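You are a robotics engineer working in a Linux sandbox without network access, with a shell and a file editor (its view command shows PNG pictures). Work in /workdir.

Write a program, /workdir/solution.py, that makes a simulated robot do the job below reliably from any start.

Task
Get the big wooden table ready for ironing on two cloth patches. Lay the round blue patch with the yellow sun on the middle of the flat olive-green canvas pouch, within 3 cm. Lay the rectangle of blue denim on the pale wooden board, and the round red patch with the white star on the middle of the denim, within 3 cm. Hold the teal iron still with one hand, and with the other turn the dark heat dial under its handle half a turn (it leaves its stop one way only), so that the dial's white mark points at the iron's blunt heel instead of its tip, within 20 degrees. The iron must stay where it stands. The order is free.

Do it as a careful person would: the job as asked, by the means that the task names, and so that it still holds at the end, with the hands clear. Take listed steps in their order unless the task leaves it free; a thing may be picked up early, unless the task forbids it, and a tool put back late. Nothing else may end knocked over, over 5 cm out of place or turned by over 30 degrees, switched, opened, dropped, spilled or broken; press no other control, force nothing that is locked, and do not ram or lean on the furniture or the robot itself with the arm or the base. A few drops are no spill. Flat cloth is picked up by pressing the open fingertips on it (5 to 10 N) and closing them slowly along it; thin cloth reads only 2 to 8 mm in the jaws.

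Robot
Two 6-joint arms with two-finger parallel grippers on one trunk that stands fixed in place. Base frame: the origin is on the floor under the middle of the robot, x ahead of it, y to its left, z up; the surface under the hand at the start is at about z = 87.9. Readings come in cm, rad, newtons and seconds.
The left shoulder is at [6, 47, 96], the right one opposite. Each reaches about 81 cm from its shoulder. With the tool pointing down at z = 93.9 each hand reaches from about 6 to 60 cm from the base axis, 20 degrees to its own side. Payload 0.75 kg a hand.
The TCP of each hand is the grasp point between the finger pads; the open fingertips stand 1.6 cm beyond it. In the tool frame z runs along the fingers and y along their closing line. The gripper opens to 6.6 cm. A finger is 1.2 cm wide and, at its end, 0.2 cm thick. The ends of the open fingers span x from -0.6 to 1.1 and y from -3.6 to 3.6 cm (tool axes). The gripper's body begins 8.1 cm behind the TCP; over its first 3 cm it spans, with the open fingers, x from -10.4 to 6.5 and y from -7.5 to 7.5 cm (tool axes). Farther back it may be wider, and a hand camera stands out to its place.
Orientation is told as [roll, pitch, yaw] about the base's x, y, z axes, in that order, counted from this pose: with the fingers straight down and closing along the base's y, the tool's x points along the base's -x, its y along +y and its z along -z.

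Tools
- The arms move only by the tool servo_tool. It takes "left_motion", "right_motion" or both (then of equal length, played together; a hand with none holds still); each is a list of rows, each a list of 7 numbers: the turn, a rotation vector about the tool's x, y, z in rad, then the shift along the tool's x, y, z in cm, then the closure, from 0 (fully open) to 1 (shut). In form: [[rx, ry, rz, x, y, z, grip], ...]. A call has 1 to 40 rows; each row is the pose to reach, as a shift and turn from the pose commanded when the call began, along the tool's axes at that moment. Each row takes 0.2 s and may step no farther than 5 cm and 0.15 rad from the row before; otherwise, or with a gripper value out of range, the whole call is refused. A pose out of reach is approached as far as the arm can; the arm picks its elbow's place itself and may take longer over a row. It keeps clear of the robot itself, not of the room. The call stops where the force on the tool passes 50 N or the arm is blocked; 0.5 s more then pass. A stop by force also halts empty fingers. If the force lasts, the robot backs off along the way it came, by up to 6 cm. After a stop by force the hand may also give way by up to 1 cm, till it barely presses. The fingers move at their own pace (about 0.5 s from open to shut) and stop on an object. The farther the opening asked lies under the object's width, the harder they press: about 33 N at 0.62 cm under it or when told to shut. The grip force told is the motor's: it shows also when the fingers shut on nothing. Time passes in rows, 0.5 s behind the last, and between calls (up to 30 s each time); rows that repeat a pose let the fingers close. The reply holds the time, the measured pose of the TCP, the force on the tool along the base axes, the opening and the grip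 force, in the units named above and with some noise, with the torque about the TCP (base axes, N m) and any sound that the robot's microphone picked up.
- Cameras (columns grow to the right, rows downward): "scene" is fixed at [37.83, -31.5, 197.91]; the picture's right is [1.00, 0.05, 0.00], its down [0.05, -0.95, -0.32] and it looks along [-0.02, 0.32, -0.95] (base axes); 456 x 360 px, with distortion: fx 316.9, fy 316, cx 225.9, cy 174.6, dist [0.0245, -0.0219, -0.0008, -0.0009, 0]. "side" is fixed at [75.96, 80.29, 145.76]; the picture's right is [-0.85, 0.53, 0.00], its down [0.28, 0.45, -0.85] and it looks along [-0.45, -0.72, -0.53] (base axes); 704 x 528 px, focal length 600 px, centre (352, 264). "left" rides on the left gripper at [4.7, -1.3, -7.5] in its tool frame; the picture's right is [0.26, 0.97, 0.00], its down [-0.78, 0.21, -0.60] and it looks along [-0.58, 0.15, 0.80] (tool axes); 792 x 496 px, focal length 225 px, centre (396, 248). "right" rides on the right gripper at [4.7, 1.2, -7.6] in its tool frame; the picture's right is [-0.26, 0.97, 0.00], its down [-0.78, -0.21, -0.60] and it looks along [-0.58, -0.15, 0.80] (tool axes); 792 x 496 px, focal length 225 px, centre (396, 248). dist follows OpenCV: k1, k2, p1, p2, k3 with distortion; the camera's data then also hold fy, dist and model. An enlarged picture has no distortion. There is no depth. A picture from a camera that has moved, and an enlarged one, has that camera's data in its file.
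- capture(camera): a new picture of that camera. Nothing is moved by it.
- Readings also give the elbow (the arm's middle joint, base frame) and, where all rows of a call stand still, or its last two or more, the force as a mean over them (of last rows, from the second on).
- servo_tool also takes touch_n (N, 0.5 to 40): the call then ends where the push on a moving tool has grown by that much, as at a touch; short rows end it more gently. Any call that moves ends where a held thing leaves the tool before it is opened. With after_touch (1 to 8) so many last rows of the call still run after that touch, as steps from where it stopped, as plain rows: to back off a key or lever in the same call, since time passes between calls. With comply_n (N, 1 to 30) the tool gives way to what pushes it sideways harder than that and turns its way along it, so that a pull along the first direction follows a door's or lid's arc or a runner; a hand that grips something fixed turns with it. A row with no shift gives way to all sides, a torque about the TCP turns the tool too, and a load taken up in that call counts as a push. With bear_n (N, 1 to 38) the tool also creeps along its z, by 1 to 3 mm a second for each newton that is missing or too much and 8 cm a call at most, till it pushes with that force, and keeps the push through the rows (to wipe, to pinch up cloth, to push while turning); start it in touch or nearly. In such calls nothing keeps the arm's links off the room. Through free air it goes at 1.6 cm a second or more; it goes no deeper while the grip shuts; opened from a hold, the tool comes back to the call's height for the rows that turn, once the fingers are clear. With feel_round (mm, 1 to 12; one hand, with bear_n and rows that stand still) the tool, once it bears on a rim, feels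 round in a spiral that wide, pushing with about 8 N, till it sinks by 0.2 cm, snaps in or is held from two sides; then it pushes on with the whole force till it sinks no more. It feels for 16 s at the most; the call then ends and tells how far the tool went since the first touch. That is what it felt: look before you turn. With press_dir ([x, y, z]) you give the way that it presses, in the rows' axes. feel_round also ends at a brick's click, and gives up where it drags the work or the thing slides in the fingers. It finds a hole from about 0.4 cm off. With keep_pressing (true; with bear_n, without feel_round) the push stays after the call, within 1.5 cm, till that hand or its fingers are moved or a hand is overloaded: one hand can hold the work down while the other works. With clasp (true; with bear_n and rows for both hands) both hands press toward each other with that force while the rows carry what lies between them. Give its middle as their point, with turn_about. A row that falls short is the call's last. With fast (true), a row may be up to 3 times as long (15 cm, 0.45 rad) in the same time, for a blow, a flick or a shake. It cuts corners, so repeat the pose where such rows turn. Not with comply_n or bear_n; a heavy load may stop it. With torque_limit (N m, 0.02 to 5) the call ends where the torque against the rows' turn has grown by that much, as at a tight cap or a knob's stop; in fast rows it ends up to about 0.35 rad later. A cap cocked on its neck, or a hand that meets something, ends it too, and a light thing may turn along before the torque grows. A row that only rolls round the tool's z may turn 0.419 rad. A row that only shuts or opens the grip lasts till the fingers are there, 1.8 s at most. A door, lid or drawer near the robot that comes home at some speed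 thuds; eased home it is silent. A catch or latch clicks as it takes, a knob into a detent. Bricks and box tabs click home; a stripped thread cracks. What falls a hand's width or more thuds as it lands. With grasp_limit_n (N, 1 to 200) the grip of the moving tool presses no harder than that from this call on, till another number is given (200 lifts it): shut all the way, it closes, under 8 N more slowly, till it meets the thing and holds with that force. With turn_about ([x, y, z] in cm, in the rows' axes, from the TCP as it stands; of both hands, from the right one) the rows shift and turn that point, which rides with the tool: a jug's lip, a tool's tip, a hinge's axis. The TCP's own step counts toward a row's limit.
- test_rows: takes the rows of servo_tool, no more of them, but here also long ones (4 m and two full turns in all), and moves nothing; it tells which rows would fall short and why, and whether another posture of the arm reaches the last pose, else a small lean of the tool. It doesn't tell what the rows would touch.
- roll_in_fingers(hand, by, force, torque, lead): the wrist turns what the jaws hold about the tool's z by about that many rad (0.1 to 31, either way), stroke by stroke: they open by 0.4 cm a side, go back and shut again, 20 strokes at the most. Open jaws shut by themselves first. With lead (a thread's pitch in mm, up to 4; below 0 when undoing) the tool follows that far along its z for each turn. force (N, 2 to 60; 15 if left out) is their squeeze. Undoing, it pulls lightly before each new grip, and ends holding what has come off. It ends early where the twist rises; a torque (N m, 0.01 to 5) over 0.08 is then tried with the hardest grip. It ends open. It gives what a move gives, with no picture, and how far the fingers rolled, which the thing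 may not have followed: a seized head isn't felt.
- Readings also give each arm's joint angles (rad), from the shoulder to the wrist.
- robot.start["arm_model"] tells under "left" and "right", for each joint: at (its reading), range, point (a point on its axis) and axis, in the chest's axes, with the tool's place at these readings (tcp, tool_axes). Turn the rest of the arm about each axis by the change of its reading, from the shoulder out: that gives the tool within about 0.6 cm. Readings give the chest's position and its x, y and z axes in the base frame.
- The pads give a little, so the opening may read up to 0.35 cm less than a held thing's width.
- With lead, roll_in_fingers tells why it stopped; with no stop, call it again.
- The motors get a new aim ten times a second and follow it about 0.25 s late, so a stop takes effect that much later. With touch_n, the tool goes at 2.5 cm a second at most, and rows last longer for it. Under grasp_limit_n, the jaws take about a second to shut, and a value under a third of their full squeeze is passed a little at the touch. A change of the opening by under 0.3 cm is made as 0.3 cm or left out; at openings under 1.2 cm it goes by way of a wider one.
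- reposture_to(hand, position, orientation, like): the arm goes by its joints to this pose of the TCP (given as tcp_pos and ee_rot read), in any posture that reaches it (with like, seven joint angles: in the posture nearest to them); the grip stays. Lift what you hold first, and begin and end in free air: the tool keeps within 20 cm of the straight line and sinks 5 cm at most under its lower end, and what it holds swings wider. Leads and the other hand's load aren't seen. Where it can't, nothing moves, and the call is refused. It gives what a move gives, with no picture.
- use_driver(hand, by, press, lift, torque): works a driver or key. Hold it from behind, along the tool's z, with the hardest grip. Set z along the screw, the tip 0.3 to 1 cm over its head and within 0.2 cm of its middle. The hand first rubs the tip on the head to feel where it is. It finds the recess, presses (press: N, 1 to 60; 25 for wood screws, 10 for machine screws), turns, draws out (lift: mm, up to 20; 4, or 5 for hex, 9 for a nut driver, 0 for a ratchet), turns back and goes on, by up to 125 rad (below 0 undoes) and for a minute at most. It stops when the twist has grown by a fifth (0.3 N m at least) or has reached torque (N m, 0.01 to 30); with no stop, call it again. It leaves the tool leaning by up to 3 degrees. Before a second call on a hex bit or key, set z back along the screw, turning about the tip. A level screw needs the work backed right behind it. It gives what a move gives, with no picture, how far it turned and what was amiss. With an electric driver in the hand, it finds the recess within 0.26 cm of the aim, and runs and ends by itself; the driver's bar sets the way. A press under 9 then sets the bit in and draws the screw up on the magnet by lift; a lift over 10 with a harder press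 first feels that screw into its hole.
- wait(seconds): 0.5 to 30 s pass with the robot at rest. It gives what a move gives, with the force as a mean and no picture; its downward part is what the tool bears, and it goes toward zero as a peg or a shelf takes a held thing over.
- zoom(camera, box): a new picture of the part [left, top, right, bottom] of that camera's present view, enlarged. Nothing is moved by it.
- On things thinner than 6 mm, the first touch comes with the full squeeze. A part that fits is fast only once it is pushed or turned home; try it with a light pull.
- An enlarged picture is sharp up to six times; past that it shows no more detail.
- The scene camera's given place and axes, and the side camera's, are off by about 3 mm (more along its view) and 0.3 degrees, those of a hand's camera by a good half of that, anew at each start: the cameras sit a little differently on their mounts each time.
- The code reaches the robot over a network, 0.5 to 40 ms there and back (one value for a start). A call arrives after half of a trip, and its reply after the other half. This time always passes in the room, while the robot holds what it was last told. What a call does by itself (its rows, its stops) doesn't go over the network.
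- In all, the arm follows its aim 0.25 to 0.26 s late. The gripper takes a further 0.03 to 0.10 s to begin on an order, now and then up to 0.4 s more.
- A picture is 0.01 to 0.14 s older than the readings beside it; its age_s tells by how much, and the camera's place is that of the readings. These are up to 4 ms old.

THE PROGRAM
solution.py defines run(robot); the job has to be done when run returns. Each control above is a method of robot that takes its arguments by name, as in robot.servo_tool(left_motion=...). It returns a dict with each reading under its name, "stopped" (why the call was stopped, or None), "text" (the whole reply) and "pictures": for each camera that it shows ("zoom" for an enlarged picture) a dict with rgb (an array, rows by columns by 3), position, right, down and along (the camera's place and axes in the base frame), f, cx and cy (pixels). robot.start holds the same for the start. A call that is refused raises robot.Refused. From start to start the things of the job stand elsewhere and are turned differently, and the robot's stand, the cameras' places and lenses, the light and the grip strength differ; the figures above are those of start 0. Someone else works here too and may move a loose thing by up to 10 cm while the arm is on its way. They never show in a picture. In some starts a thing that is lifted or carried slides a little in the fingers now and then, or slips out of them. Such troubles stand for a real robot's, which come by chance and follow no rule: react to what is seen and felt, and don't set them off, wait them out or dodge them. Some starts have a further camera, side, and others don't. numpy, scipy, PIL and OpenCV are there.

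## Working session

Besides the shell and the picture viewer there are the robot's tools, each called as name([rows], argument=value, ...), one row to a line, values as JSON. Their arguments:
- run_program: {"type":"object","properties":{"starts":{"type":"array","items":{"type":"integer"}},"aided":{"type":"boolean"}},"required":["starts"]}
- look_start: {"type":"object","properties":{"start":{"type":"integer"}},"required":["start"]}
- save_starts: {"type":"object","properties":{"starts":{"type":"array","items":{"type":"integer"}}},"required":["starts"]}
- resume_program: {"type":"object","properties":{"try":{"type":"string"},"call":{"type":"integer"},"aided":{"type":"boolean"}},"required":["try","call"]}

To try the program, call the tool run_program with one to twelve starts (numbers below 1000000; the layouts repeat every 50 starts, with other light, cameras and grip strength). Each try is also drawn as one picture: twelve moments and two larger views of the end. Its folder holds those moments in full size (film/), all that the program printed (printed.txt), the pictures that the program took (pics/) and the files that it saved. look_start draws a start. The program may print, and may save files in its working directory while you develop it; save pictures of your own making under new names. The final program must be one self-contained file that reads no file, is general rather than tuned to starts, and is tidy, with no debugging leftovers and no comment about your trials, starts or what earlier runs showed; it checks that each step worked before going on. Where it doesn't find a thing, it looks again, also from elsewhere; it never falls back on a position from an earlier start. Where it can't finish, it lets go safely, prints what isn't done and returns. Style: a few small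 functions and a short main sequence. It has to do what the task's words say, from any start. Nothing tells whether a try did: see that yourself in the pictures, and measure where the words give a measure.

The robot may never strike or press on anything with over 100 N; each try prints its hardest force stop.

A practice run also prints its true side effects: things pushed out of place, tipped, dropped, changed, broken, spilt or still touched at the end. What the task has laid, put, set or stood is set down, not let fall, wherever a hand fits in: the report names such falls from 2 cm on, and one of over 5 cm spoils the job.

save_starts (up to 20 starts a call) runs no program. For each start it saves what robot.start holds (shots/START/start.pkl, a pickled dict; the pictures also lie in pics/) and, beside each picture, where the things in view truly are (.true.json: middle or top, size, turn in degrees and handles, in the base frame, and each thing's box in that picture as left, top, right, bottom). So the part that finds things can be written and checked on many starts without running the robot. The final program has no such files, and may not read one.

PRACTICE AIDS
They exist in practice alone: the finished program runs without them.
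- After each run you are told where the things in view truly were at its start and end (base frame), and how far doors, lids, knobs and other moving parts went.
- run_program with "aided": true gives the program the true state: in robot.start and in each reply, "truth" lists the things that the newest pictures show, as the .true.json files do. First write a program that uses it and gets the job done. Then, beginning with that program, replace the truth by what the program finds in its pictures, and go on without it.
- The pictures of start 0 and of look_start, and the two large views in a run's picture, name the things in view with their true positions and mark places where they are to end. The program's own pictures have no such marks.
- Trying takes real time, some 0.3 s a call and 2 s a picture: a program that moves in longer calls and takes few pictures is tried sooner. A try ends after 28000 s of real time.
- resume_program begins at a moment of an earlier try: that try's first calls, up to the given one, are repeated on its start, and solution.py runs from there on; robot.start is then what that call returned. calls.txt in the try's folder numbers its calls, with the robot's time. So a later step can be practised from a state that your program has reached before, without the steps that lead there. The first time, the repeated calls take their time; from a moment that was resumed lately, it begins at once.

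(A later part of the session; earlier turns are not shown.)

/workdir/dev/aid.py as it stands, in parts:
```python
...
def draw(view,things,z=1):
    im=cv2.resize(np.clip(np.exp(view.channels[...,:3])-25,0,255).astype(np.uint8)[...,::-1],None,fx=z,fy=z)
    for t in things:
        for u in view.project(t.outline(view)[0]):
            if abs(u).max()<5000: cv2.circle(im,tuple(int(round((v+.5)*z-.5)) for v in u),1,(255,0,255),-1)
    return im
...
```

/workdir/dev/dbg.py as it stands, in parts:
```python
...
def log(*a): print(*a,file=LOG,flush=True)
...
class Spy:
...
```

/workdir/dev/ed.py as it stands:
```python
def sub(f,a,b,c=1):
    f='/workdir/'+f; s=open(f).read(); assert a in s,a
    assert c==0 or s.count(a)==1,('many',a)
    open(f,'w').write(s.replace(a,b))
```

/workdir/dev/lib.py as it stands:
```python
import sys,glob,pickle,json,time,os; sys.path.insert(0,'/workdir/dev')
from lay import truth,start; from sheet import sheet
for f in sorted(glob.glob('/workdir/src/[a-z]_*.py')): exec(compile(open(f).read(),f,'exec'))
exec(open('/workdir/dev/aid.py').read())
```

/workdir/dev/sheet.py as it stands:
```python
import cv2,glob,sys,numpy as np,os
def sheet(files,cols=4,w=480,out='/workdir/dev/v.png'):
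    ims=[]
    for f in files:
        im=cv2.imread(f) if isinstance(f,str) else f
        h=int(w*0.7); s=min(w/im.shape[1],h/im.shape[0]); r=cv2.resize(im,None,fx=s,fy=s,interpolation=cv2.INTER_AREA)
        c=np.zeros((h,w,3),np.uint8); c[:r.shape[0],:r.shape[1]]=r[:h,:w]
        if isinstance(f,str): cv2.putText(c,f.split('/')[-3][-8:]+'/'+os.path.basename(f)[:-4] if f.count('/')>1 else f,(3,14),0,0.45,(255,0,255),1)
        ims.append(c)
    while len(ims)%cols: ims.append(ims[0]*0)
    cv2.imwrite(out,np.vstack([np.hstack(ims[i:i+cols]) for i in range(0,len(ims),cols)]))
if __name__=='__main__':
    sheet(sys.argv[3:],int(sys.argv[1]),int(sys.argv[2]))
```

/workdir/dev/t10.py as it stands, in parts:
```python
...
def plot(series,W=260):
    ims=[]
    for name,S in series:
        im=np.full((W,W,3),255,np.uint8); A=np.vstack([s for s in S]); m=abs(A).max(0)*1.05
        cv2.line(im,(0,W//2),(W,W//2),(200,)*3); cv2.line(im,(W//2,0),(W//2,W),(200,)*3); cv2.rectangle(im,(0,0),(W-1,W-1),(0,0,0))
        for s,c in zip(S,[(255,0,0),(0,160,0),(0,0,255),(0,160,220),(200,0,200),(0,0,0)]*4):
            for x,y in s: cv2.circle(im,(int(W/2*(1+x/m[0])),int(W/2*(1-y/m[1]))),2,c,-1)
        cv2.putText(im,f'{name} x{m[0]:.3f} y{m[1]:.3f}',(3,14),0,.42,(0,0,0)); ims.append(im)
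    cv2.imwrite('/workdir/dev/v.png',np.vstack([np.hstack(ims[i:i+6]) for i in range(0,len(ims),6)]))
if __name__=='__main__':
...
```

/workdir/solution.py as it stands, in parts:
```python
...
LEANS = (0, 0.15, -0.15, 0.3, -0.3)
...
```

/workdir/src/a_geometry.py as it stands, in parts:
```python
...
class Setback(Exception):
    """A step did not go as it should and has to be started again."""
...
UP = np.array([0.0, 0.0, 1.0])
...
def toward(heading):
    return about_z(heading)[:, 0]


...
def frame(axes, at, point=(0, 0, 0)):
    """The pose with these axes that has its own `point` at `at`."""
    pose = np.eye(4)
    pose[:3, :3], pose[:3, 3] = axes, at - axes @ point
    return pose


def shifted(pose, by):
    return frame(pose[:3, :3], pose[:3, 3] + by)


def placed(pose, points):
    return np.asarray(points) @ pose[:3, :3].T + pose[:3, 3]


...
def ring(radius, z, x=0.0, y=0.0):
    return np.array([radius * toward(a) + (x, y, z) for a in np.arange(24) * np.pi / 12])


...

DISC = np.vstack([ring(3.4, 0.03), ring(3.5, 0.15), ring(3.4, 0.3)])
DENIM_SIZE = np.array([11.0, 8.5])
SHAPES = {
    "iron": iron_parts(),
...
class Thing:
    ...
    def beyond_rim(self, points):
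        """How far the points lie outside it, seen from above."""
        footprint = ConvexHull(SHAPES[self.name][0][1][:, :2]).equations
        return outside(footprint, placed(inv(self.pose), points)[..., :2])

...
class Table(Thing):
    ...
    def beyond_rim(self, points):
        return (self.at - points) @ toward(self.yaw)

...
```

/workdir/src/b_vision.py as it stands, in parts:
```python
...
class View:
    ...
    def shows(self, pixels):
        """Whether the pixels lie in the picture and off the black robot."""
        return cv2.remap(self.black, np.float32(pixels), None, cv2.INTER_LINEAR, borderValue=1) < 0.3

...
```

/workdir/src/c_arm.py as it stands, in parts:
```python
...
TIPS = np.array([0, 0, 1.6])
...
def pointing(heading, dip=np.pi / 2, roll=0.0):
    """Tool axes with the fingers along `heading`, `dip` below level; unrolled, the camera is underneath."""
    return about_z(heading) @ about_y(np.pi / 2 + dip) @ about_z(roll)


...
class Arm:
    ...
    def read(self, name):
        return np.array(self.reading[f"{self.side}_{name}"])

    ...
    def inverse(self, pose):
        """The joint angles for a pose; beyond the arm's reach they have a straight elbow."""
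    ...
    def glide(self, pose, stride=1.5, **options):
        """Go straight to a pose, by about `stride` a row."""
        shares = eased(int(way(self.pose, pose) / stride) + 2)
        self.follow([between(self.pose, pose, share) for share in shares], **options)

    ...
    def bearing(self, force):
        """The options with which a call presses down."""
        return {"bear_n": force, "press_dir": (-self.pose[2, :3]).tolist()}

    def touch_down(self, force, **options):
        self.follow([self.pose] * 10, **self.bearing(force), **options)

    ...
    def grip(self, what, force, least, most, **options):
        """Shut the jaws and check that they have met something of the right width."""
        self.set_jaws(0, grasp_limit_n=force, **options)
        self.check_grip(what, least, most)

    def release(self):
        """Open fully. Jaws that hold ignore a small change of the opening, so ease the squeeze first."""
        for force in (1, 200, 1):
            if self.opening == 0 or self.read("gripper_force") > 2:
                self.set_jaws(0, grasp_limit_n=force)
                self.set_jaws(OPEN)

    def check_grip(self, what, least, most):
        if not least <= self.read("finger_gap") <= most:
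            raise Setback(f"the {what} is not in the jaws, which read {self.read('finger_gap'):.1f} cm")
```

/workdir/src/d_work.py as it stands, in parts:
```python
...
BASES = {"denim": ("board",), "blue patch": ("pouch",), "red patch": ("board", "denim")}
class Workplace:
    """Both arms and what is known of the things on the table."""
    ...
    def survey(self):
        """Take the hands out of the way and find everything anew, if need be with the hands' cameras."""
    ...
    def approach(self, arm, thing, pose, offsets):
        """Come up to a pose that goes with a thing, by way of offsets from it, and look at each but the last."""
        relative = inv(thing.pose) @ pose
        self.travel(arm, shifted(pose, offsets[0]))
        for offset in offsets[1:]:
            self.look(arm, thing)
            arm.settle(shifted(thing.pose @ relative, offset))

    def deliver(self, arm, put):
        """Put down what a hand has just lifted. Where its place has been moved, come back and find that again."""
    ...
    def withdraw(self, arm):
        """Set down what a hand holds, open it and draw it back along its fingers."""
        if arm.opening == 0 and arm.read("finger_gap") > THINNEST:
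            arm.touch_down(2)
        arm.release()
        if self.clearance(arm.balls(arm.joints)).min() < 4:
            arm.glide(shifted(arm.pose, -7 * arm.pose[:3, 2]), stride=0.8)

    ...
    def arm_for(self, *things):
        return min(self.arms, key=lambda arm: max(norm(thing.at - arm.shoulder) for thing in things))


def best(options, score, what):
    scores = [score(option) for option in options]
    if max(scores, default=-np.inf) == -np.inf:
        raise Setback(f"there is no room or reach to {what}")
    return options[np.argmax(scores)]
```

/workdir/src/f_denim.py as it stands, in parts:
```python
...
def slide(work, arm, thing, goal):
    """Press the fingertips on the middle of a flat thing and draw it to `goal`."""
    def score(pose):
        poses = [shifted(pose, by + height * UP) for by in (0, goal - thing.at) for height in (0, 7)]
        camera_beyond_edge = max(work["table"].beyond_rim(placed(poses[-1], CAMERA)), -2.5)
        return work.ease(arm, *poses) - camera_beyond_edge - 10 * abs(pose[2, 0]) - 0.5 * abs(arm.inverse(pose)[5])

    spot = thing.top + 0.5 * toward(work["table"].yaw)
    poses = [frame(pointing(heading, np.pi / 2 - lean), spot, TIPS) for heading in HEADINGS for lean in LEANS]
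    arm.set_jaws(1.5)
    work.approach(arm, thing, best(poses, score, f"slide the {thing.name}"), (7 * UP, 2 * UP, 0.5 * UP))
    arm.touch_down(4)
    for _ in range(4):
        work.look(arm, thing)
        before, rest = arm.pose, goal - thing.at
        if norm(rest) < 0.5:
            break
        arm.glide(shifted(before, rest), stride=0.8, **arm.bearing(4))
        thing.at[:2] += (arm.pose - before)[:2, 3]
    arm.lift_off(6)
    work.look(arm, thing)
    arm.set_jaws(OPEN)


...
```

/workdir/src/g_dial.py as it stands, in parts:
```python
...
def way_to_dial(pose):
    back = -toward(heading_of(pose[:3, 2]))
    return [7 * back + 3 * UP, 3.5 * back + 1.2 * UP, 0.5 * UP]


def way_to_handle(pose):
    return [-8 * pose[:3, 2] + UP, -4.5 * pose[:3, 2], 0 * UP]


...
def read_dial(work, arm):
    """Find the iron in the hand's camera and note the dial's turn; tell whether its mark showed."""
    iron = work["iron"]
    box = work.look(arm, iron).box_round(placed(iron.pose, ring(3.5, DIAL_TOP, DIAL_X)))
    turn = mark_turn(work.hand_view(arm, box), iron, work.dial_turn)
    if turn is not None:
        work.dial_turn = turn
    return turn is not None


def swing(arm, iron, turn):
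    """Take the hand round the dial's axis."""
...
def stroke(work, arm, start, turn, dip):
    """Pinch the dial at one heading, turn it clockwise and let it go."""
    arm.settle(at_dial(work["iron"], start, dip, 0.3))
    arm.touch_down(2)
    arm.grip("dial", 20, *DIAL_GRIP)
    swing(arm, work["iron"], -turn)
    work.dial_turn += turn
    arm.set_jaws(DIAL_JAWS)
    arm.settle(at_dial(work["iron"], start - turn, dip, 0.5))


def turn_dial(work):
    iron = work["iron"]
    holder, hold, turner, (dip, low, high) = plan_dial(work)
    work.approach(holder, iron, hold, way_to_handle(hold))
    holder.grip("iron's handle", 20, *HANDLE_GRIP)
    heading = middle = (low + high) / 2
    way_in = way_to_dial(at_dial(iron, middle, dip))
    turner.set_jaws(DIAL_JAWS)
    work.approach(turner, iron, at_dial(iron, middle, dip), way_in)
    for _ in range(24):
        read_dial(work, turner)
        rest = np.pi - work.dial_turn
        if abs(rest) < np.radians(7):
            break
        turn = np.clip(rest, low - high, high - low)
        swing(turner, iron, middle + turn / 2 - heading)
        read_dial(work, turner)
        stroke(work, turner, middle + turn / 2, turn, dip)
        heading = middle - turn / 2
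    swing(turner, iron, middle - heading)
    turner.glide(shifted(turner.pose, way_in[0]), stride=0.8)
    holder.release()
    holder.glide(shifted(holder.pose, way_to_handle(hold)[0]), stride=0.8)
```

```bash
cd /workdir && cat > src/e_patch.py <<'E'
# ---------------------------------------------------------------- the patches

HEADINGS = np.radians(np.arange(-180, 180, 15))
PATCH_GRIP = (4.5, 6.58)


def from_the_top(spot, aside=0.0):
    """Upright and leaning poses with the fingertips `aside` of a spot, which lies away from the camera."""
    return [frame(pointing(heading, np.pi / 2 - lean), spot + aside * toward(heading), TIPS)
            for heading in HEADINGS for lean in (0, 0.15, -0.15, 0.3, -0.3, -0.45)]


def take_patch(work, arm, patch):
    """A patch is stiff and wider than the jaws: wedge its rim between the fingertips and pinch it there."""
    def score(pose):
        tracks = placed(pose, [(x, y, TIPS[2]) for x in (-0.6, 1, 2.6) for y in (-3.6, 3.6)])
        room = min((thing.beyond_rim(tracks) * np.sign(thing.beyond_rim(patch.at))).min()
                   for thing in work.things.values() if thing is not patch)
        ease = work.ease(arm, pose, shifted(pose, 7 * UP))
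        return ease + 3 * min(room, 2) - 15 * abs(pose[2, 0]) - 0.2 * abs(arm.inverse(pose)[5])

    pose = best(from_the_top(patch.at, 3), score, f"take the {patch.name}")
    work.approach(arm, patch, pose, (7 * UP, 1.8 * UP, 0.5 * UP))
    arm.touch_down(2)
    inward = np.cross(arm.pose[:3, 1], -UP)
    arm.glide(shifted(arm.pose, 2.4 * inward), stride=0.4, **arm.bearing(2))
    arm.grip(patch.name, 12, *PATCH_GRIP)
    del work.things[patch.name]
    arm.glide(shifted(arm.pose, 3.5 * UP))
    arm.check_grip(patch.name, *PATCH_GRIP)


def put_patch(work, arm, name):
    """Set the held patch down on the middle of its base and draw the fingers off its rim."""
    def score(pose):
        ease = work.ease(arm, pose, shifted(pose, 6 * UP - 2 * pose[:3, 0]))
        return ease - 10 * abs(pose[2, 0]) + 4 * pose[2, 0] - 0.3 * abs(arm.inverse(pose) - arm.joints)[5]

    arm.check_grip(name, *PATCH_GRIP)
    base = work[BASES[name][-1]]
    aside = 0.6 + np.sqrt(PATCH_RADIUS ** 2 - (arm.read("finger_gap") / 2) ** 2)
    work.approach(arm, base, best(from_the_top(base.top, aside), score, f"lay the {name}"), (2.3 * UP, 0.5 * UP))
    arm.check_grip(name, *PATCH_GRIP)
    arm.touch_down(2)
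    arm.release()
    outward = np.cross(arm.pose[:3, 1], UP)
    arm.glide(shifted(arm.pose, 1.5 * outward + 2 * UP), stride=0.6)
    arm.glide(shifted(arm.pose, 3 * UP))


def lay_patch(work, name):
    arm = work.arm_for(work[name], work[BASES[name][-1]])
    take_patch(work, arm, work[name])
    work.deliver(arm, lambda: put_patch(work, arm, name))


E
cat > src/h_main.py <<'E'


# ---------------------------------------------------------------- the job

STEPS = {"dial": turn_dial,
         "blue patch": lambda work: lay_patch(work, "blue patch"),
         "denim": lay_denim,
         "red patch": lambda work: lay_patch(work, "red patch")}
MOST_TRIES = 6


def off_centre(work, name):
    """How far a thing lies from the middle of what it belongs on."""
    thing, base = work.things.get(name), work.things.get(BASES[name][-1])
    return norm((thing.at - base.at)[:2]) if thing and base else np.inf


def is_done(work, step):
    if step == "dial":
        return work.mark_seen and abs(work.dial_turn - np.pi) < np.radians(12)
    return off_centre(work, step) < 2.3


def let_go(work):
    """Free both hands, the lower one first."""
    for arm in sorted(work.arms, key=lambda arm: arm.pose[2, 3]):
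        work.withdraw(arm)


def run(robot):
    work = Workplace(robot)
    tries = dict.fromkeys(STEPS, 0)
    for _ in range(MOST_TRIES * (len(STEPS) + 1)):
        try:
            let_go(work)
            work.survey()
            steps = [step for step in STEPS if tries[step] < MOST_TRIES and not is_done(work, step)]
            if not steps:
                break
            tries[steps[0]] += 1
            STEPS[steps[0]](work)
        except (Setback, robot.Refused) as setback:
            print(f"Setback: {setback}.")
    undone = [step for step in STEPS if not is_done(work, step)]
    print(f"Not done: {', '.join(undone)}." if undone else "The table is ready for ironing.")
E
python3 - <<'E'
import sys; sys.path.insert(0,'/workdir/dev')
from ed import sub
sub('src/a_geometry.py','''DISC = np.vstack([ring(3.4, 0.03), ring(3.5, 0.15), ring(3.4, 0.3)])
DENIM_SIZE = np.array([11.0, 8.5])
''','''PATCH_RADIUS, DENIM_SIZE = 3.5, np.array([11.0, 8.5])
DISC = np.vstack([ring(PATCH_RADIUS - 0.1, 0.03), ring(PATCH_RADIUS, 0.15), ring(PATCH_RADIUS - 0.1, 0.3)])
''')
f='src/g_dial.py'
sub(f,'return [7 * back + 3 * UP, 3.5','return [10 * back + 9 * UP, 7 * back + 3 * UP, 3.5')
sub(f,'return [-8 * pose[:3, 2] + UP, -4.5 * pose[:3, 2], 0 * UP]','return [-10 * pose[:3, 2] + 4 * UP, -7 * pose[:3, 2] + UP, -4.5 * pose[:3, 2], 0 * UP]')
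sub(f,'''note the dial's turn; tell whether its mark showed."""''','''note the dial's turn, if its mark shows."""''')
sub(f,'''        work.dial_turn = turn
    return turn is not None
''','''        work.dial_turn, work.mark_seen = turn, True
''')
sub(f,'''    swing(arm, work["iron"], -turn)
    work.dial_turn += turn
''','''    work.dial_turn, work.mark_seen = work.dial_turn + turn, False
    swing(arm, work["iron"], -turn)
''')
sub(f,'''    turner.glide(shifted(turner.pose, way_in[0]), stride=0.8)
    holder.release()
    holder.glide(shifted(holder.pose, way_to_handle(hold)[0]), stride=0.8)
''','''    turner.glide(shifted(turner.pose, way_in[1]), stride=0.8)
    read_dial(work, turner)
    work.withdraw(holder)
''')
E
tail -5 src/g_dial.py; time python3 dev/t9.py 0 40 100
```

```text
    turner.glide(shifted(turner.pose, way_in[1]), stride=0.8)
    read_dial(work, turner)
    work.withdraw(holder)


(array([15., 17., 22., 25., 27., 28., 30., 32.]), array([ 3,  1,  2,  2,  3,  3,  3, 23]))
0 [45. 14.] 172 turn l 0.34 [ 75. 108.] lw 0.63 | hold [11.9 10.7] hd -142 dip 0.4 xz 0.9 lw 0.45 apart 3.0 t22
1 [48.  6.] -15 turn r 0.34 [ 82. 112.] lw 0.26 | hold [ 2.6 13.3] hd -45 dip 1.0 xz 0.4 lw 0.28 apart 2.3 t14
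2 [43. 17.] 177 turn l 0.4 [ 75. 108.] lw 0.73 | hold [11.9 10.7] hd -132 dip 0.2 xz 1.0 lw 0.39 apart 3.0 t19
3 [54.  3.] -145 turn l 0.34 [72. 90.] lw 0.19 | hold [12.  10.7] hd 160 dip 0.4 xz 0.9 lw 0.60 apart 3.5 t4
4 [35.  9.] 172 turn l 0.4 [ 75. 108.] lw 0.58 | hold [11.9 10.7] hd -142 dip 0.4 xz 0.9 lw 0.64 apart 2.9 t17
5 [44. 15.] 13 turn l 0.4 [-112.  -80.] lw 0.57 | hold [-6.4  9.8] hd 32 dip 0.2 xz 1.0 lw 0.30 apart 2.1 t6
6 [45. 14.] -110 turn l 0.34 [ 80. 108.] lw 0.38 | hold [11.9 10.8] hd -145 dip 0.5 xz 0.9 lw 0.56 apart 3.0 t10
7 [45. 14.] -15 turn l 0.4 [-102.  -75.] lw 0.50 | hold [-6.4  9.8] hd 45 dip 0.2 xz 1.0 lw 0.38 apart 1.6 t11
8 [42.  9.] 8 turn l 0.34 [-115.  -82.] lw 0.62 | hold [-6.4  9.8] hd 37 dip 0.2 xz 1.0 lw 0.35 apart 2.4 t13
9 [47.  7.] 75 turn l 0.34 [-105.  -72.] lw 0.33 | hold [-6.4 10. ] hd 30 dip 0.5 xz 0.8 lw 0.47 apart 1.6 t9
10 [41.  4.] 82 turn l 0.34 [-115.  -82.] lw 0.40 | hold [-6.4 10. ] hd 38 dip 0.5 xz 0.8 lw 0.53 apart 2.4 t12
11 [46.  7.] -9 turn l 0.34 [-105.  -72.] lw 0.40 | hold [-6.4  9.9] hd 39 dip 0.4 xz 0.9 lw 0.47 apart 1.8 t14
12 [48. 10.] 113 turn r 0.34 [-100.  -72.] lw 0.17 | hold [12.  10.7] hd 172 dip 0.4 xz 0.9 lw 0.80 apart 3.4 t12
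13 [55.  5.] -103 turn l 0.34 [ 78. 105.] lw 0.27 | hold [12.  10.8] hd -167 dip 0.5 xz 0.9 lw 0.56 apart 3.0 t9
14 [38. 12.] -62 turn r 0.34 [ 72. 105.] lw 0.28 | hold [ 2.6 13.3] hd -43 dip 0.8 xz 0.4 lw 0.46 apart 2.4 t23
15 [54.  2.] 159 turn r 0.34 [-95. -72.] lw 0.26 | hold [12.  10.7] hd -159 dip 0.4 xz 0.9 lw 0.75 apart 3.0 t9
16 [44. -1.] -165 turn r 0.4 [-108.  -75.] lw 0.39 | hold [11.9 10.7] hd 135 dip 0.4 xz 0.9 lw 0.57 apart 3.1 t19
17 [50.  6.] -107 turn l 0.34 [ 75. 108.] lw 0.27 | hold [11.9 10.8] hd -148 dip 0.5 xz 0.9 lw 0.59 apart 2.9 t11
18 [40. 19.] -162 turn l 0.34 [ 72. 105.] lw 0.50 | hold [12.  10.7] hd -153 dip 0.4 xz 0.9 lw 0.39 apart 3.3 t10
19 [44.  6.] -40 turn r 0.34 [72. 88.] lw 0.11 | hold [ 7.2 13.4] hd -65 dip 0.4 xz -0.2 lw 0.40 apart 2.9 t4
20 [42. 13.] 14 turn l 0.4 [-112.  -80.] lw 0.50 | hold [-6.4 10. ] hd 31 dip 0.5 xz 0.8 lw 0.29 apart 2.2 t6
21 [44. 13.] -157 turn l 0.4 [ 75. 102.] lw 0.29 | hold [12.  10.7] hd -173 dip 0.4 xz 0.9 lw 0.58 apart 3.2 t9
22 [43. 20.] 1 turn l 0.4 [-112.  -80.] lw 0.62 | hold [-6.4  9.9] hd 44 dip 0.4 xz 0.9 lw 0.34 apart 1.9 t4
23 [41.  9.] 79 turn l 0.34 [-112.  -80.] lw 0.39 | hold [-6.4 10. ] hd 26 dip 0.5 xz 0.8 lw 0.58 apart 1.9 t10
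24 [59.  5.] 90 turn l 0.34 [-110.  -82.] lw 0.28 | hold [-6.4 10. ] hd -15 dip 0.5 xz 0.9 lw 0.33 apart 1.0 t6
25 [44.  5.] 20 turn l 0.34 [-112.  -80.] lw 0.33 | hold [ 2.6 13.3] hd 40 dip 0.8 xz 0.5 lw 0.34 apart 2.3 t10
26 [39.  9.] 147 turn l 0.34 [ 85. 115.] lw 0.54 | hold [-6.3 10. ] hd -42 dip 0.5 xz 0.8 lw 0.36 apart 2.4 t15
27 [43.  4.] 33 turn l 0.34 [-115.  -90.] lw 0.28 | hold [-6.4  9.9] hd 42 dip 0.4 xz 0.9 lw 0.31 apart 2.5 t7
28 [44. 13.] 0 turn l 0.4 [-112.  -80.] lw 0.56 | hold [-6.4  9.9] hd 30 dip 0.4 xz 0.9 lw 0.48 apart 2.1 t10
29 [46. 13.] 19 turn l 0.4 [-112.  -80.] lw 0.44 | hold [-6.4 10. ] hd 26 dip 0.7 xz 0.8 lw 0.45 apart 2.0 t6
30 [46. 12.] -95 turn l 0.34 [ 72. 105.] lw 0.46 | hold [12.  10.8] hd -160 dip 0.5 xz 0.9 lw 0.51 apart 3.2 t10
31 [49.  7.] 145 turn l 0.34 [100. 115.] lw 0.40 | hold [-5.6 11.6] hd -55 dip 0.4 xz 0.8 lw 0.27 apart 2.5 t5
32 [45. 17.] -122 turn l 0.34 [ 92. 108.] lw 0.39 | hold [11.9 10.7] hd -148 dip 0.4 xz 0.9 lw 0.53 apart 2.9 t6
33 [53.  4.] -20 turn r 0.4 [ 82. 112.] lw 0.21 | hold [-6.3 10. ] hd -40 dip 0.7 xz 0.8 lw 0.28 apart 2.4 t7
34 [33. 13.] -179 turn l 0.34 [ 72. 105.] lw 0.49 | hold [12.  10.7] hd -151 dip 0.4 xz 0.9 lw 0.58 apart 3.3 t32
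35 [45. 17.] -58 turn l 0.34 [72. 95.] lw 0.57 | hold [11.9 10.7] hd 148 dip 0.4 xz 0.9 lw 0.28 apart 2.7 t12
36 [44. 14.] -115 turn l 0.34 [ 82. 108.] lw 0.36 | hold [11.9 10.8] hd -140 dip 0.5 xz 0.9 lw 0.60 apart 3.1 t10
37 [44. 12.] 73 turn l 0.34 [-105.  -72.] lw 0.36 | hold [-6.4 10. ] hd 32 dip 0.5 xz 0.8 lw 0.45 apart 1.7 t8
38 [43. 10.] -5 turn l 0.34 [-115.  -82.] lw 0.47 | hold [-6.4  9.8] hd 35 dip 0.2 xz 1.0 lw 0.57 apart 2.3 t17
39 [47.  7.] 1 turn l 0.4 [-110.  -78.] lw 0.44 | hold [-6.4  9.9] hd 29 dip 0.4 xz 0.9 lw 0.44 apart 1.9 t8
real	4m0.080s
user	7m34.341s
sys	0m0.362s
```

```bash
cd /workdir && sed -i '1,2d' src/h_main.py && cat > dev/m6.py <<'E'
_mt=mark_turn
def mark_turn(view,iron,expected):
    t=_mt(view,iron,expected); NP[0]+=1; log('   MARK',NP[0],None if t is None else round(np.degrees(t)),'exp',round(np.degrees(expected)),'true',TR.get('iron heat dial',{}).get('now'))
    cv2.imwrite(f'mark{NP[0]:03d}.jpg',draw(view,[iron])); return t
_init=Setback.__init__
def _si(s,*a): log('SETBACK',*a); _init(s,*a)
Setback.__init__=_si
_survey=Workplace.survey
def survey(w):
    _survey(w); log('SURVEY',*[f'{n} {off_centre(w,n):.1f}' for n in BASES],'dial',round(np.degrees(w.dial_turn)),w.mark_seen)
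Workplace.survey=survey
_run=run
def run(robot):
    _run(Spy(robot))
E
dev/mk m6; grep -n LEANS src/*.py
```

```text
1161 solution.py
src/f_denim.py:17:    poses = [frame(pointing(heading, np.pi / 2 - lean), spot, TIPS) for heading in HEADINGS for lean in LEANS]
```

```bash
cd /workdir && python3 - <<'E'
import sys; sys.path.insert(0,'/workdir/dev')
from ed import sub
sub('src/f_denim.py','''    spot = thing.top + 0.5 * toward(work["table"].yaw)
    poses = [frame(pointing(heading, np.pi / 2 - lean), spot, TIPS) for heading in HEADINGS for lean in LEANS]
''','''    poses = from_the_top(thing.top + 0.5 * toward(work["table"].yaw))
''')
E
dev/mk m6
```

```text
1160 solution.py
```

run_program(starts=[16,0,3,27], aided=true)

```text
start 16: the program ran to its end; ended at 1079 s after 491 calls; force stops 0; side effects: patch on the floor; sanded board was pushed out of place; picture: runs/026_start16/film.png
truly, at the start (base frame, cm): iron-on patch middle [36.3, 37.1, 89.1], turned -103.0 degrees; stiff canvas pouch middle [58.9, 36.6, 89.9], turned 90.0 degrees; stiffened denim cuff middle [38.6, -25.9, 89.1], turned -133.0 degrees; sanded sign board middle [58.5, -24.3, 89.9], turned -90.0 degrees; sew-on patch middle [44.5, -15.4, 89.1], turned -90.0 degrees; iron middle [44.3, -1.1, 96.5], turned -165.0 degrees; iron heat dial middle [42.8, -1.6, 96.8], turned to 0.0 degrees (shut 0.0, open 270.0)
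truly, at the end (base frame, cm): iron-on patch middle [59.3, 36.6, 91.1], turned 163.0 degrees; stiff canvas pouch middle [58.9, 36.6, 89.9], turned 90.0 degrees; stiffened denim cuff middle [39.1, -22.6, 91.1], turned -105.0 degrees; sanded sign board middle [38.8, -22.8, 89.9], turned -90.0 degrees; sew-on patch middle [33.9, -15.2, 1.1], turned -85.0 degrees; iron middle [44.3, -1.1, 96.5], turned -163.0 degrees; iron heat dial middle [42.9, -1.6, 96.8], turned to 180.1 degrees (shut 0.0, open 270.0)
truly, parts that move: iron heat dial turns from 0 (shut) to 270 (open) degrees: 0 at the start, 0 to 180.5 on the way, 180.1 at the end; yarn winder crank turns from 0 (shut) to 360 (open) degrees: 0 at the start, 0 to 0 on the way, 0 at the end
Setback: the denim is not in the jaws, which read 0.0 cm.
Setback: the red patch is not where it was.
Setback: the red patch is not where it was.
Setback: the red patch is not where it was.
Setback: the red patch is not where it was.
Setback: the red patch is not where it was.
Setback: the red patch is not where it was.
Not done: red patch.

start 0: the program ran to its end; ended at 669 s after 348 calls; force stops 0; side effects: patch on the floor; patch was dropped, not set down; patch doesn't lie flat; picture: runs/026_start0/film.png
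truly, at the start (base frame, cm): iron-on patch middle [38.1, 28.9, 88.1], turned -131.0 degrees; stiff canvas pouch middle [48.2, 42.4, 88.9], turned -15.0 degrees; stiffened denim cuff middle [27.9, -36.7, 88.1], turned 171.0 degrees; sanded sign board middle [45.9, -24.2, 88.9], turned -96.0 degrees; sew-on patch middle [33.8, -7.6, 88.1], turned 72.0 degrees; iron middle [44.6, 13.6, 95.5], turned 172.0 degrees; iron heat dial middle [43.1, 13.8, 95.8], turned to 0.0 degrees (shut 0.0, open 270.0); yarn core middle [57.6, -47.5, 90.4], turned -96.0 degrees; thread cone middle [58.9, -54.7, 93.7], turned -146.0 degrees; yarn core middle [58.2, -41.5, 90.4], turned -96.0 degrees; yarn core middle [58.8, -35.6, 90.4], turned -96.0 degrees; thread cone middle [64.5, 10.1, 93.7], turned 108.0 degrees
truly, at the end (base frame, cm): iron-on patch middle [48.3, 42.5, 90.1], turned -104.0 degrees; stiff canvas pouch middle [48.2, 42.4, 88.9], turned -15.0 degrees; stiffened denim cuff middle [45.6, -24.1, 90.1], turned -168.0 degrees; sanded sign board middle [45.9, -24.2, 88.9], turned -96.0 degrees; sew-on patch middle [23.3, -9.8, 2.9], turned 72.0 degrees; iron middle [44.7, 13.8, 95.5], turned 171.0 degrees; iron heat dial middle [43.2, 14.0, 95.8], turned to 179.8 degrees (shut 0.0, open 270.0); thread cone middle [58.9, -54.7, 93.7], turned -146.0 degrees
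truly, parts that move: iron heat dial turns from 0 (shut) to 270 (open) degrees: 0 at the start, 0 to 179.8 on the way, 179.8 at the end; yarn winder crank turns from 0 (shut) to 360 (open) degrees: 0 at the start, 0 to 0 on the way, 0 at the end; yarn winder spindle turns from 0 (shut) to 360 (open) degrees: 0 at the start, 0 to 0 on the way, 0 at the end; arbor press ram slides from 0 (shut) to 61 (open) mm: -0 at the start, -0 to -0 on the way, -0 at the end
Setback: the blue patch is not in the jaws, which read 1.6 cm.
Setback: the red patch is not in the jaws, which read 1.8 cm.
Setback: the red patch is not in the jaws, which read 0.3 cm.
Setback: the red patch is not in the jaws, which read 2.2 cm.
Setback: the red patch is not in the jaws, which read 2.2 cm.
Setback: the right arm was stopped: stopped in row 1 (right hand): the held thing left the tool; the commanded pose is now the measured one.
Setback: there is no room or reach to take the red patch.
Not done: red patch.

start 3: the program ran to its end; ended at 1552 s after 980 calls; force stops 0; side effects: cuff tipped; sanded board tipped; cuff on the floor; patch on the floor; sanded board on the floor; sanded board was pushed out of place; picture: runs/026_start3/film.png
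truly, at the start (base frame, cm): iron-on patch middle [46.1, 27.6, 87.2], turned -58.0 degrees; stiff canvas pouch middle [59.3, 35.0, 88.1], turned -91.0 degrees; stiffened denim cuff middle [42.2, -32.6, 87.2], turned -89.0 degrees; sanded sign board middle [56.9, -31.6, 88.1], turned -96.0 degrees; sew-on patch middle [44.7, -18.6, 87.2], turned -105.0 degrees; iron middle [53.6, 2.8, 94.6], turned -145.0 degrees; iron heat dial middle [52.4, 2.0, 95.0], turned to 0.0 degrees (shut 0.0, open 270.0)
truly, at the end (base frame, cm): 
truly, parts that move: iron heat dial turns from 0 (shut) to 270 (open) degrees: 0 at the start, 0 to 180.5 on the way, 180.1 at the end
Setback: the blue patch is not in the jaws, which read 0.0 cm.
Setback: the left arm was stopped: it fell short.
Setback: the denim is not in the jaws, which read 0.0 cm.
Setback: the left arm was stopped: it fell short.
Setback: the denim is not where it was.
Setback: the left arm was stopped: it fell short.
Setback: the left arm was stopped: it fell short.
Setback: the left arm was stopped: it fell short.
Setback: the left arm was stopped: it fell short.
Setback: the left arm was stopped: it fell short.
Setback: the left arm was stopped: it fell short.
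Setback: the left arm was stopped: it fell short.
Setback: the left arm was stopped: it fell short.
Setback: the left arm was stopped: it fell short.
Setback: the left arm was stopped: it fell short.
Setback: the left arm was stopped: it fell short.
Setback: the left arm was stopped: it fell short.
Setback: the left arm was stopped: it fell short.
Setback: the left arm was stopped: it fell short.
Setback: the denim is not where it was.
Setback: the left arm was stopped: it fell short.
Setback: the denim is not where it was.
Setback: the left arm was stopped: it fell short.
Setback: the left arm was stopped: it fell short.
Setback: the left arm was stopped: it fell short.
Setback: the left arm was stopped: it fell short.
Not done: denim, red patch.

start 27: the program ran to its end; ended at 721 s after 398 calls; force stops 0; side effects: none; picture: runs/026_start27/film.png
truly, at the start (base frame, cm): iron-on patch middle [29.9, 29.0, 88.1], turned 58.0 degrees; stiff canvas pouch middle [45.0, 38.3, 89.0], turned 110.0 degrees; stiffened denim cuff middle [39.8, -39.6, 88.1], turned -89.0 degrees; sanded sign board middle [54.6, -40.0, 89.0], turned -84.0 degrees; sew-on patch middle [49.5, -20.0, 88.1], turned -88.0 degrees; iron middle [43.3, 4.1, 95.5], turned 33.0 degrees; iron heat dial middle [44.5, 5.0, 95.9], turned to 0.0 degrees (shut 0.0, open 270.0); leather label middle [55.4, 47.8, 88.1], turned -83.0 degrees; leather label middle [54.4, 56.2, 88.1], turned -84.0 degrees; leather label middle [56.4, 39.4, 88.1], turned -82.0 degrees; leather label middle [61.9, 48.5, 88.1], turned -84.0 degrees; leather label middle [60.9, 57.0, 88.1], turned -81.0 degrees
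truly, at the end (base frame, cm): 
truly, parts that move: iron heat dial turns from 0 (shut) to 270 (open) degrees: 0 at the start, 0 to 201.4 on the way, 180 at the end
Setback: the red patch is not in the jaws, which read 2.4 cm.
Setback: the red patch is not in the jaws, which read 2.4 cm.
Setback: the red patch is not in the jaws, which read 2.3 cm.
Setback: the red patch is not in the jaws, which read 1.9 cm.
Setback: the right arm was stopped: stopped in row 4 (right hand): the held thing left the tool; the commanded pose is now the measured one.
Setback: the right arm was stopped: stopped in row 4 (right hand): the held thing left the tool; the commanded pose is now the measured one.
Not done: red patch.
```

```bash
cd /workdir && grep -n -e SURVEY -e SETBACK runs/026_start27/log.txt | head; dev/lg 026_start27 | grep -n -e SURVEY -e SETB | head -6; dev/lg 026_start27 | awk '/SURVEY/{c++} c==2||c==4'
```

```text
14:SURVEY denim 14.7 blue patch 17.8 red patch 21.9 dial 0 False
272:SURVEY denim 14.7 blue patch 17.8 red patch 21.9 dial 182 True
310:SURVEY denim 14.7 blue patch 0.2 red patch 21.9 dial 182 True
375:SURVEY denim 0.6 blue patch 0.2 red patch 20.5 dial 182 True
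389:SETBACK the red patch is not in the jaws, which read 2.4 cm
405:SURVEY denim 0.6 blue patch 0.2 red patch 20.3 dial 182 True
427:SETBACK the red patch is not in the jaws, which read 2.4 cm
442:SURVEY denim 0.6 blue patch 0.2 red patch 20.7 dial 182 True
462:SETBACK the red patch is not in the jaws, which read 2.3 cm
478:SURVEY denim 0.6 blue patch 0.2 red patch 20.0 dial 182 True
2:SURVEY denim 14.7 blue patch 17.8 red patch 21.9 dial 0 False
169:SURVEY denim 14.7 blue patch 17.8 red patch 21.9 dial 182 True
188:SURVEY denim 14.7 blue patch 0.2 red patch 21.9 dial 182 True
224:SURVEY denim 0.6 blue patch 0.2 red patch 20.5 dial 182 True
234:SETBACK the red patch is not in the jaws,which read 2.4 cm
239:SURVEY denim 0.6 blue patch 0.2 red patch 20.3 dial 182 True
SURVEY denim 14.7 blue patch 17.8 red patch 21.9 dial 182 True
188 317.0 l play 38 [ 20.6 -29.5 21. 0.2] [31.58,29.33,95.31] gap 5.29 0.0  err [-0. 0.5 -0.9] [ -5 16 12 28 -3 -18]
 look 66 [-0.9 0.4 -0.2] [ 0.3 2.1 -0.8] blue patch m0.83 s1.00 at [30. 28.8] -1 d0.2 true [29.9,29.0,88.1] yaw 58.0 |tab 1.0 0.4 |pou 0.8 0.6
190 319.6 l play 6 [-1.7 -0.9 3.9 0.2] [32.83,28.06,91.27] gap 5.29 0.1  err [-0. -0.2 -0. ] [-2 4 -5 -6 2 0]
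191 320.5 l play 2 [-0.2 0.4 -0.9 0.2] [32.85,28.45,91.32] gap 5.29 0.0  err [-0. 0.1 0. ] [-1 -2 1 9 2 -3]
 look 67 [ 0.5 0.5 -0.1] [-0.7 0.5 -0.9] blue patch m0.84 s0.96 at [30.5 29.1] -3 d0.5 true [29.9,29.0,88.1] yaw 58.0 |tab 0.9 0.2 |pou 0.6 0.7
193 322.6 l play 3 [ 0.2 -0.3 2.1 0.2] [32.86,28.17,90.19] gap 5.29 0.2  err [ 0. -0. 0.1] [ 3 -2 0 -4 -1 -2]
194 325.1 l play 10 [ 0. -0. 0. 0.2] [32.87,28.15,89.58] gap 5.29 0.1 
195 327.0 l play 7 [ 2.4 0.2 -0. 0.2] [31.27,28.76,89.6] gap 5.29 0.0  err [ 0.7 -0.1 0. ] [ 8 12 -16 4 -3 -5]
196 327.9 l play 1 [ 0. 0. -0. 1.] [31.13,28.75,89.59] gap 5.1 9.6 
197 329.3 l play 4 [-0.5 -0.2 -4.7 1. ] [30.57,28.9,92.92] gap 5.1 10.2  err [-0.6 0.1 -0.1] [-7 -5 11 0 8 9]
198 334.2 l play 20 [-14.3 13.5 0.3 1. ] [47.43,38.72,93.9] gap 5.1 9.2  err [-0.1 -0.2 -0.1] [ 4 5 -5 -18 10 11]
 look 68 [-0.2 -0.1 0.2] [ 0.7 -0.1 0.1] pouch m1.00 s0.52 at [45.4 38.4] 109 d0.4 true [45.0,38.3,89.0] yaw 110.0 
200 336.8 l play 4 [-0.4 0.3 2.4 1. ] [48.07,39.09,92.0] gap 5.1 9.7  err [0.1 0. 0. ] [ 2 -1 2 -3 -4 -3]
201 339.3 l play 10 [0. 0. 0. 1.] [48.04,39.14,91.49] gap 5.1 9.7 
202 340.5 l play 1 [-0. -0. -0. 1.] [47.99,39.18,91.54] gap 5.12 3.4 
203 341.4 l play 1 [0. 0. 0. 0.] [48.05,39.17,91.55] gap 6.61 0.0 
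204 343.1 l play 6 [-1.8 -0.3 -2.4 0. ] [49.54,39.44,93.51] gap 6.61 0.1  err [-0. -0.1 -0.1] [-2 5 -5 0 7 0]
205 344.5 l play 4 [ 0. -0. -4.6 0. ] [49.46,39.46,96.46] gap 6.61 0.0  err [-0.1 0. -0. ] [ 0 -2 4 1 -3 0] err [-0.4 0.4 -0.4] [ 72 5 9 -59 0 61]
SURVEY denim 0.6 blue patch 0.2 red patch 20.5 dial 182 True
258 456.4 r play 40 [10.5 53.3 19. 0. ] [52.6,-20.79,95.73] gap 6.61 0.0 
259 457.7 r play 4 [-0.4 1.6 0.6 0. ] [52.23,-19.29,95.05] gap 6.61 0.0  err [ 0.5 -0.9 -1.4] [ -4 30 -8 -38 8 2]
 look 91 [-0.5 0. 0.3] [ 0.1 -0.1 -0.3] red patch m0.80 s1.00 at [ 50. -20.1] 3 d0.2 true [49.5,-20.0,88.1] yaw -88.0 |boa 1.0 0.3 |den 0.5 0.6
261 461.0 r play 6 [-0.3 1.3 4.5 0. ] [52.15,-18.17,90.98] gap 6.61 0.1  err [-0.1 0.1 -0. ] [ 3 -1 3 -1 -2 7]
 look 92 [ 0.1 -1. -0.1] [-0.5 0.1 -0.3] red patch m0.73 s1.00 at [ 50.1 -21.3] 4 d1.2 true [49.5,-20.0,88.1] yaw -88.0 |boa 0.9 0.2 |den 0.2 0.2
263 463.7 r play 3 [ 0.1 -0.4 1.2 0. ] [52.24,-18.29,89.78] gap 6.61 0.1  err [-0.1 0.1 0. ] [ 3 4 -9 -1 8 -1]
264 466.2 r play 10 [-0. -0. 0. 0.] [52.23,-18.38,89.56] gap 6.58 0.1 
265 468.1 r play 7 [ 2.4 0.1 -0. 0. ] [50.69,-19.33,89.57] gap 6.61 0.0  err [ 0.4 0.3 -0.1] [ 1 14 -22 0 -1 6]
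266 473.6 r play 1 [-0. -0. -0. 1.] [50.59,-19.91,89.58] gap 2.41 9.9 
SETBACK the red patch is not in the jaws,which read 2.4 cm
267 476.1 r play 10 [0. 0. 0. 1.] [50.59,-19.91,89.58] gap 2.41 9.6 
268 477.3 r play 1 [ 0. 0. -0. 1.] [50.59,-19.91,89.58] gap 2.41 3.6 
269 478.2 r play 1 [-0. -0. -0. 0.] [49.56,-18.43,89.62] gap 6.47 0.1 
270 480.8 r play 10 [-0.1 -0.3 -9.6 0. ] [50.31,-19.68,96.76] gap 6.61 0.1  err [ 0.6 -1.1 0.2] [-15 -5 3 -20 1 -1] err [-0.8 -0.7 -0.8] [-97 7 22 61 -4 -73]
```

```bash
cd /workdir && python3 dev/sheet.py 2 700 runs/026_start27/fit066.jpg runs/026_start27/fit067.jpg runs/026_start27/fit091.jpg runs/026_start27/fit092.jpg; dev/lg 026_start0 | awk '/SURVEY/{c++} c==2||c==3||c==5||c==6' | cut -c1-150
```

```text
SURVEY denim 21.8 blue patch 16.6 red patch 29.6 dial 178 True
132 246.5 l play 34 [ 13.6 -38.4 20.9 0.2] [40.82,28.66,95.59] gap 5.34 0.1  err [-0.2 0.6 -1.1] [ -8 14 16 36 0 -23]
 look 50 [ 0. -0.2 -0.1] [0.6 0.1 0.4] blue patch m1.00 s1.00 at [37.9 28.4] 3 d0.1 true [38.1,28.9,88.1] yaw -131.0 |pou 1.0 0.7
134 249.6 l play 6 [-0.5 -0.5 4. 0.2] [41.13,28.08,91.53] gap 5.34 0.0  err [ 0.1 -0.1 -0. ] [ 0 1 -1 0 -4 0]
 look 51 [ 0.2 0.1 -0.1] [-0.2 0. 0.6] blue patch m1.00 s0.96 at [38.1 28.5] 5 d0.2 true [38.1,28.9,88.1] yaw -131.0 |pou 0.8 0.5
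136 252.1 l play 3 [0.1 0.3 1.2 0.2] [41.03,28.34,90.31] gap 5.34 0.0  err [-0. 0.1 0. ] [ 3 0 0 -4 2 10]
137 254.6 l play 10 [-0. -0. -0. 0.2] [41.09,28.39,89.85] gap 5.34 0.0 
138 256.6 l play 7 [ 2.4 -0.2 0. 0.2] [39.41,28.84,89.86] gap 5.34 0.0  err [0.7 0. 0. ] [ 6 11 -17 4 -2 -4]
139 262.1 l play 1 [-0. 0. -0. 1.] [38.94,28.71,89.83] gap 1.56 6.0 
SETBACK the blue patch is not in the jaws,which read 1.6 cm
140 264.6 l play 10 [-0. 0. -0. 1.] [38.91,28.71,89.82] gap 0.0 13.3 
141 265.3 l play 1 [0. 0. 0. 1.] [38.91,28.71,89.82] gap 0.0 13.7 
142 267.2 l play 1 [-0. 0. 0. 0.] [38.9,28.66,89.85] gap 6.55 0.0 
143 269.8 l play 10 [-0.2 -0.1 -8.6 0. ] [38.59,28.78,96.72] gap 6.55 0.0  err [-0.2 0.1 -0.1] [0 0 4 0 6 0] err [-0.2 0.5 -0.5] [ 68 16 5 -60 3 50]
SURVEY denim 21.8 blue patch 17.3 red patch 29.6 dial 178 True
152 288.5 l play 35 [ 13.9 -36.6 21. 0. ] [39.04,29.01,95.75] gap 6.55 0.0  err [-0.2 0.5 -1. ] [ -7 16 13 35 0 -20]
 look 59 [-0.3 -0.1 0. ] [ 0.2 -0. -0.7] blue patch m1.00 s1.00 at [36.2 28.9] 4 d0.1 true [36.6,29.3,88.1] yaw -130.0 |tab 0.9 0.1 |pou 1.0 0.7
154 291.5 l play 6 [-0.6 -0.3 4.2 0. ] [39.51,28.56,91.64] gap 6.55 0.0  err [-0. -0.1 0. ] [-3 1 -3 1 3 -1]
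 look 60 [ 0.3 -0.3 -0. ] [ 0.4 -0.1 0.5] blue patch m1.00 s0.95 at [36.5 28.7] 6 d0.3 true [36.6,29.3,88.1] yaw -130.0 |pou 0.9 0.7
156 293.9 l play 3 [0.1 0.2 1.3 0. ] [39.54,28.76,90.3] gap 6.55 0.1  err [ 0. -0. 0.] [ 0 0 -1 0 1 4]
157 296.4 l play 10 [-0. -0. -0. 0.] [39.52,28.77,89.65] gap 6.55 0.0 
158 298.3 l play 7 [ 2.4 -0.2 0. 0. ] [37.88,29.05,89.58] gap 6.55 0.2  err [ 0.8 -0.1 -0. ] [ 3 12 -16 9 -12 13]
159 299.2 l play 1 [-0. 0. 0. 1.] [37.74,29.12,89.6] gap 6.46 10.2 
160 300.6 l play 4 [-0.5 -0.2 -5. 1. ] [37.1,29.2,93.1] gap 6.46 9.8  err [-0.7 0. 0. ] [ -2 -9 11 -12 12 4]
161 304.5 l play 16 [-9.1 16.7 -0.1 1. ] [49.72,43.18,94.38] gap 6.46 9.2  err [0. 0. 0.3] [ 4 -1 -6 -10 8 5]
 look 61 [-0.2 0.1 0.2] [-0.2 -0.3 -0. ] pouch m0.96 s0.61 at [48. 41.8] 166 d0.3 true [48.2,42.4,88.9] yaw -15.0 
163 306.7 l play 4 [ 0.1 -0.2 2.7 1. ] [50.02,42.97,91.98] gap 6.46 9.7  err [-0. -0. -0.1] [ 1 0 3 -5 -3 8]
164 309.2 l play 10 [-0. -0. -0. 1.] [50.01,42.96,91.47] gap 6.46 9.8 
165 310.5 l play 1 [-0. 0. 0. 1.] [50.01,42.93,91.51] gap 6.51 3.8 
166 312.1 l play 1 [0. 0. 0. 0.] [49.98,42.97,91.57] gap 6.6 0.1 
167 313.8 l play 6 [-1.8 0.1 -2.5 0. ] [51.45,43.27,93.49] gap 6.6 0.2  err [-0. -0.1 -0.1] [-2 5 -5 0 6 -4]
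168 315.1 l play 4 [ 0.1 -0. -4.7 0. ] [51.5,43.4,96.32] gap 6.6 0.1  err [ 0. 0.2 -0.2] [ 4 2 3 0 -5 2] err [-0.5 0.4 -0.2] [ 71 -2 11 -50 -6 63]
SURVEY denim 0.3 blue patch 0.3 red patch 20.2 dial 178 True
220 420.5 r play 40 [13.6 45. 11.9 0. ] [46.31,-25.5,103.1] gap 6.58 0.1 
221 424.5 r play 17 [-5.7 23.3 7. 0. ] [35.24,-4.92,94.84] gap 6.58 0.1  err [ 0.8 -0.6 -1.9] [ -2 36 1 -40 0 4]
 look 85 [-0.1 0.1 0.1] [0.5 0.6 0.5] red patch m0.89 s1.00 at [33.8 -7.7] -2 d0.1 true [33.8,-7.6,88.1] yaw 72.0 |tab 0.3 0.6 |iro 0.6 0.5 |pou 0.6 1
223 426.8 r play 5 [-0.2 1. 2.1 0. ] [34.48,-4.38,91.42] gap 6.58 0.1  err [-0.3 0.1 -0. ] [ 6 3 -4 0 9 1]
224 427.7 r play 2 [ 0. -0.6 -0.5 0. ] [34.73,-4.47,91.4] gap 6.58 0.1  err [-0.1 -0. -0.1] [-2 0 2 9 -1 1]
 look 86 [-0.1 -0.1 -0. ] [-0.3 -0.8 -0.2] red patch m0.81 s1.00 at [33.8 -7.8] -3 d0.1 true [33.8,-7.6,88.1] yaw 72.0 |tab 0.2 0.6 |iro 0.6 0.4 |pou 
226 429.6 r play 3 [0.2 0.1 3.3 0. ] [34.98,-4.38,90.26] gap 6.58 0.1  err [0.2 0. 0.1] [-1 -1 0 -5 -5 -3]
227 430.5 r play 2 [0.2 0.3 0. 0. ] [34.73,-4.51,90.07] gap 6.58 0.1  err [-0. -0.1 -0.1] [-1 1 1 1 3 -1]
228 433.0 r play 10 [-0. 0. 0. 0.] [34.74,-4.54,89.55] gap 6.58 0.1 
229 434.9 r play 7 [ 2.3 -0.1 0. 0. ] [33.95,-5.99,89.56] gap 6.6 1.4  err [-0.1 0.9 -0. ] [ 9 9 -16 5 -11 -20]
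230 439.4 r play 1 [-0. 0. -0. 1.] [34.62,-6.88,89.53] gap 1.82 9.5 
SETBACK the red patch is not in the jaws,which read 1.8 cm
231 441.9 r play 10 [-0. -0. -0. 1.] [34.63,-6.88,89.53] gap 1.79 9.7 
232 443.2 r play 1 [-0. -0. -0. 1.] [34.63,-6.88,89.53] gap 1.82 3.4 
233 445.1 r play 1 [-0. -0. -0. 0.] [34.53,-6.83,89.53] gap 6.55 0.0 
234 447.6 r play 10 [-0.2 -0.3 -9.4 0. ] [34.27,-6.82,96.94] gap 6.55 0.2  err [-0.2 -0.1 0.4] [ 0 -7 0 10 8 0] err [-0.5 -0.8 -1.4] [-82 25 27 54 -3 
SURVEY denim 0.3 blue patch 0.3 red patch 19.3 dial 178 True
244 472.2 r play 40 [19.4 47.2 13.3 0. ] [43.83,-19.89,101.07] gap 6.55 0.0 
245 475.5 r play 14 [-8.7 15.2 5. 0. ] [34.3,-5.31,95.3] gap 6.55 0.1  err [ 0.4 0.2 -1.3] [ 4 37 -18 -22 2 3]
 look 94 [ 0.2 -0.1 -0. ] [0.4 1. 0.1] red patch m0.87 s1.00 at [33.7 -8.9] -0 d0.1 true [33.7,-8.7,88.1] yaw 74.0 |tab 0.3 0.8 |iro 0.6 0.5 |pou 0.7 
247 477.7 r play 5 [0.2 0.8 2.3 0. ] [33.62,-5.41,91.46] gap 6.55 0.2  err [-0.1 -0. -0. ] [ 3 -1 2 -2 1 1]
 look 95 [-0.2 0. -0. ] [-0.4 -1.1 0.2] red patch m0.83 s1.00 at [33.7 -9. ] -0 d0.1 true [33.7,-8.7,88.1] yaw 74.0 |tab 0.3 0.8 |iro 0.6 0.3 |pou 0.0
249 479.5 r play 3 [ 0.3 -0.1 3.2 0. ] [33.78,-5.51,89.99] gap 6.55 0.0  err [-0.1 -0.1 -0.3] [-1 1 7 6 -2 -1]
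250 480.4 r play 2 [-0.4 -0.4 -1.2 0. ] [34.15,-5.41,90.29] gap 6.55 0.1  err [0.2 0.1 0.1] [-1 1 -5 -3 -1 -1]
251 481.3 r play 2 [0.3 0.7 0.1 0. ] [33.77,-5.53,90.11] gap 6.55 0.1  err [-0.2 -0. -0.1] [0 1 0 5 5 0]
252 483.9 r play 10 [0.1 0.1 1. 0. ] [33.63,-5.52,89.55] gap 6.53 0.0 
253 485.8 r play 7 [ 2.4 -0.2 0. 0. ] [33.17,-6.86,89.57] gap 6.58 0.5  err [-0.4 1.1 0. ] [ 18 9 -15 3 -13 -16]
254 491.3 r play 1 [-0. 0. 0. 1.] [33.93,-7.91,89.52] gap 0.28 14.2 
SETBACK the red patch is not in the jaws,which read 0.3 cm
255 493.8 r play 10 [-0. 0. 0. 1.] [33.93,-7.92,89.52] gap 0.28 13.5 
256 494.5 r play 1 [-0. 0. -0. 1.] [33.94,-7.92,89.52] gap 0.28 13.5 
257 496.5 r play 1 [-0. 0. -0. 0.] [33.34,-7.75,89.58] gap 6.49 0.0 
258 499.0 r play 10 [-0.1 -0.3 -9.3 0. ] [33.77,-7.88,97.07] gap 6.6 0.1  err [ 0.3 -0.2 0.5] [ -5 -9 0 -5 -3 -11] err [-0.5 -0.9 -1.6] [-89 25 33 57 
```

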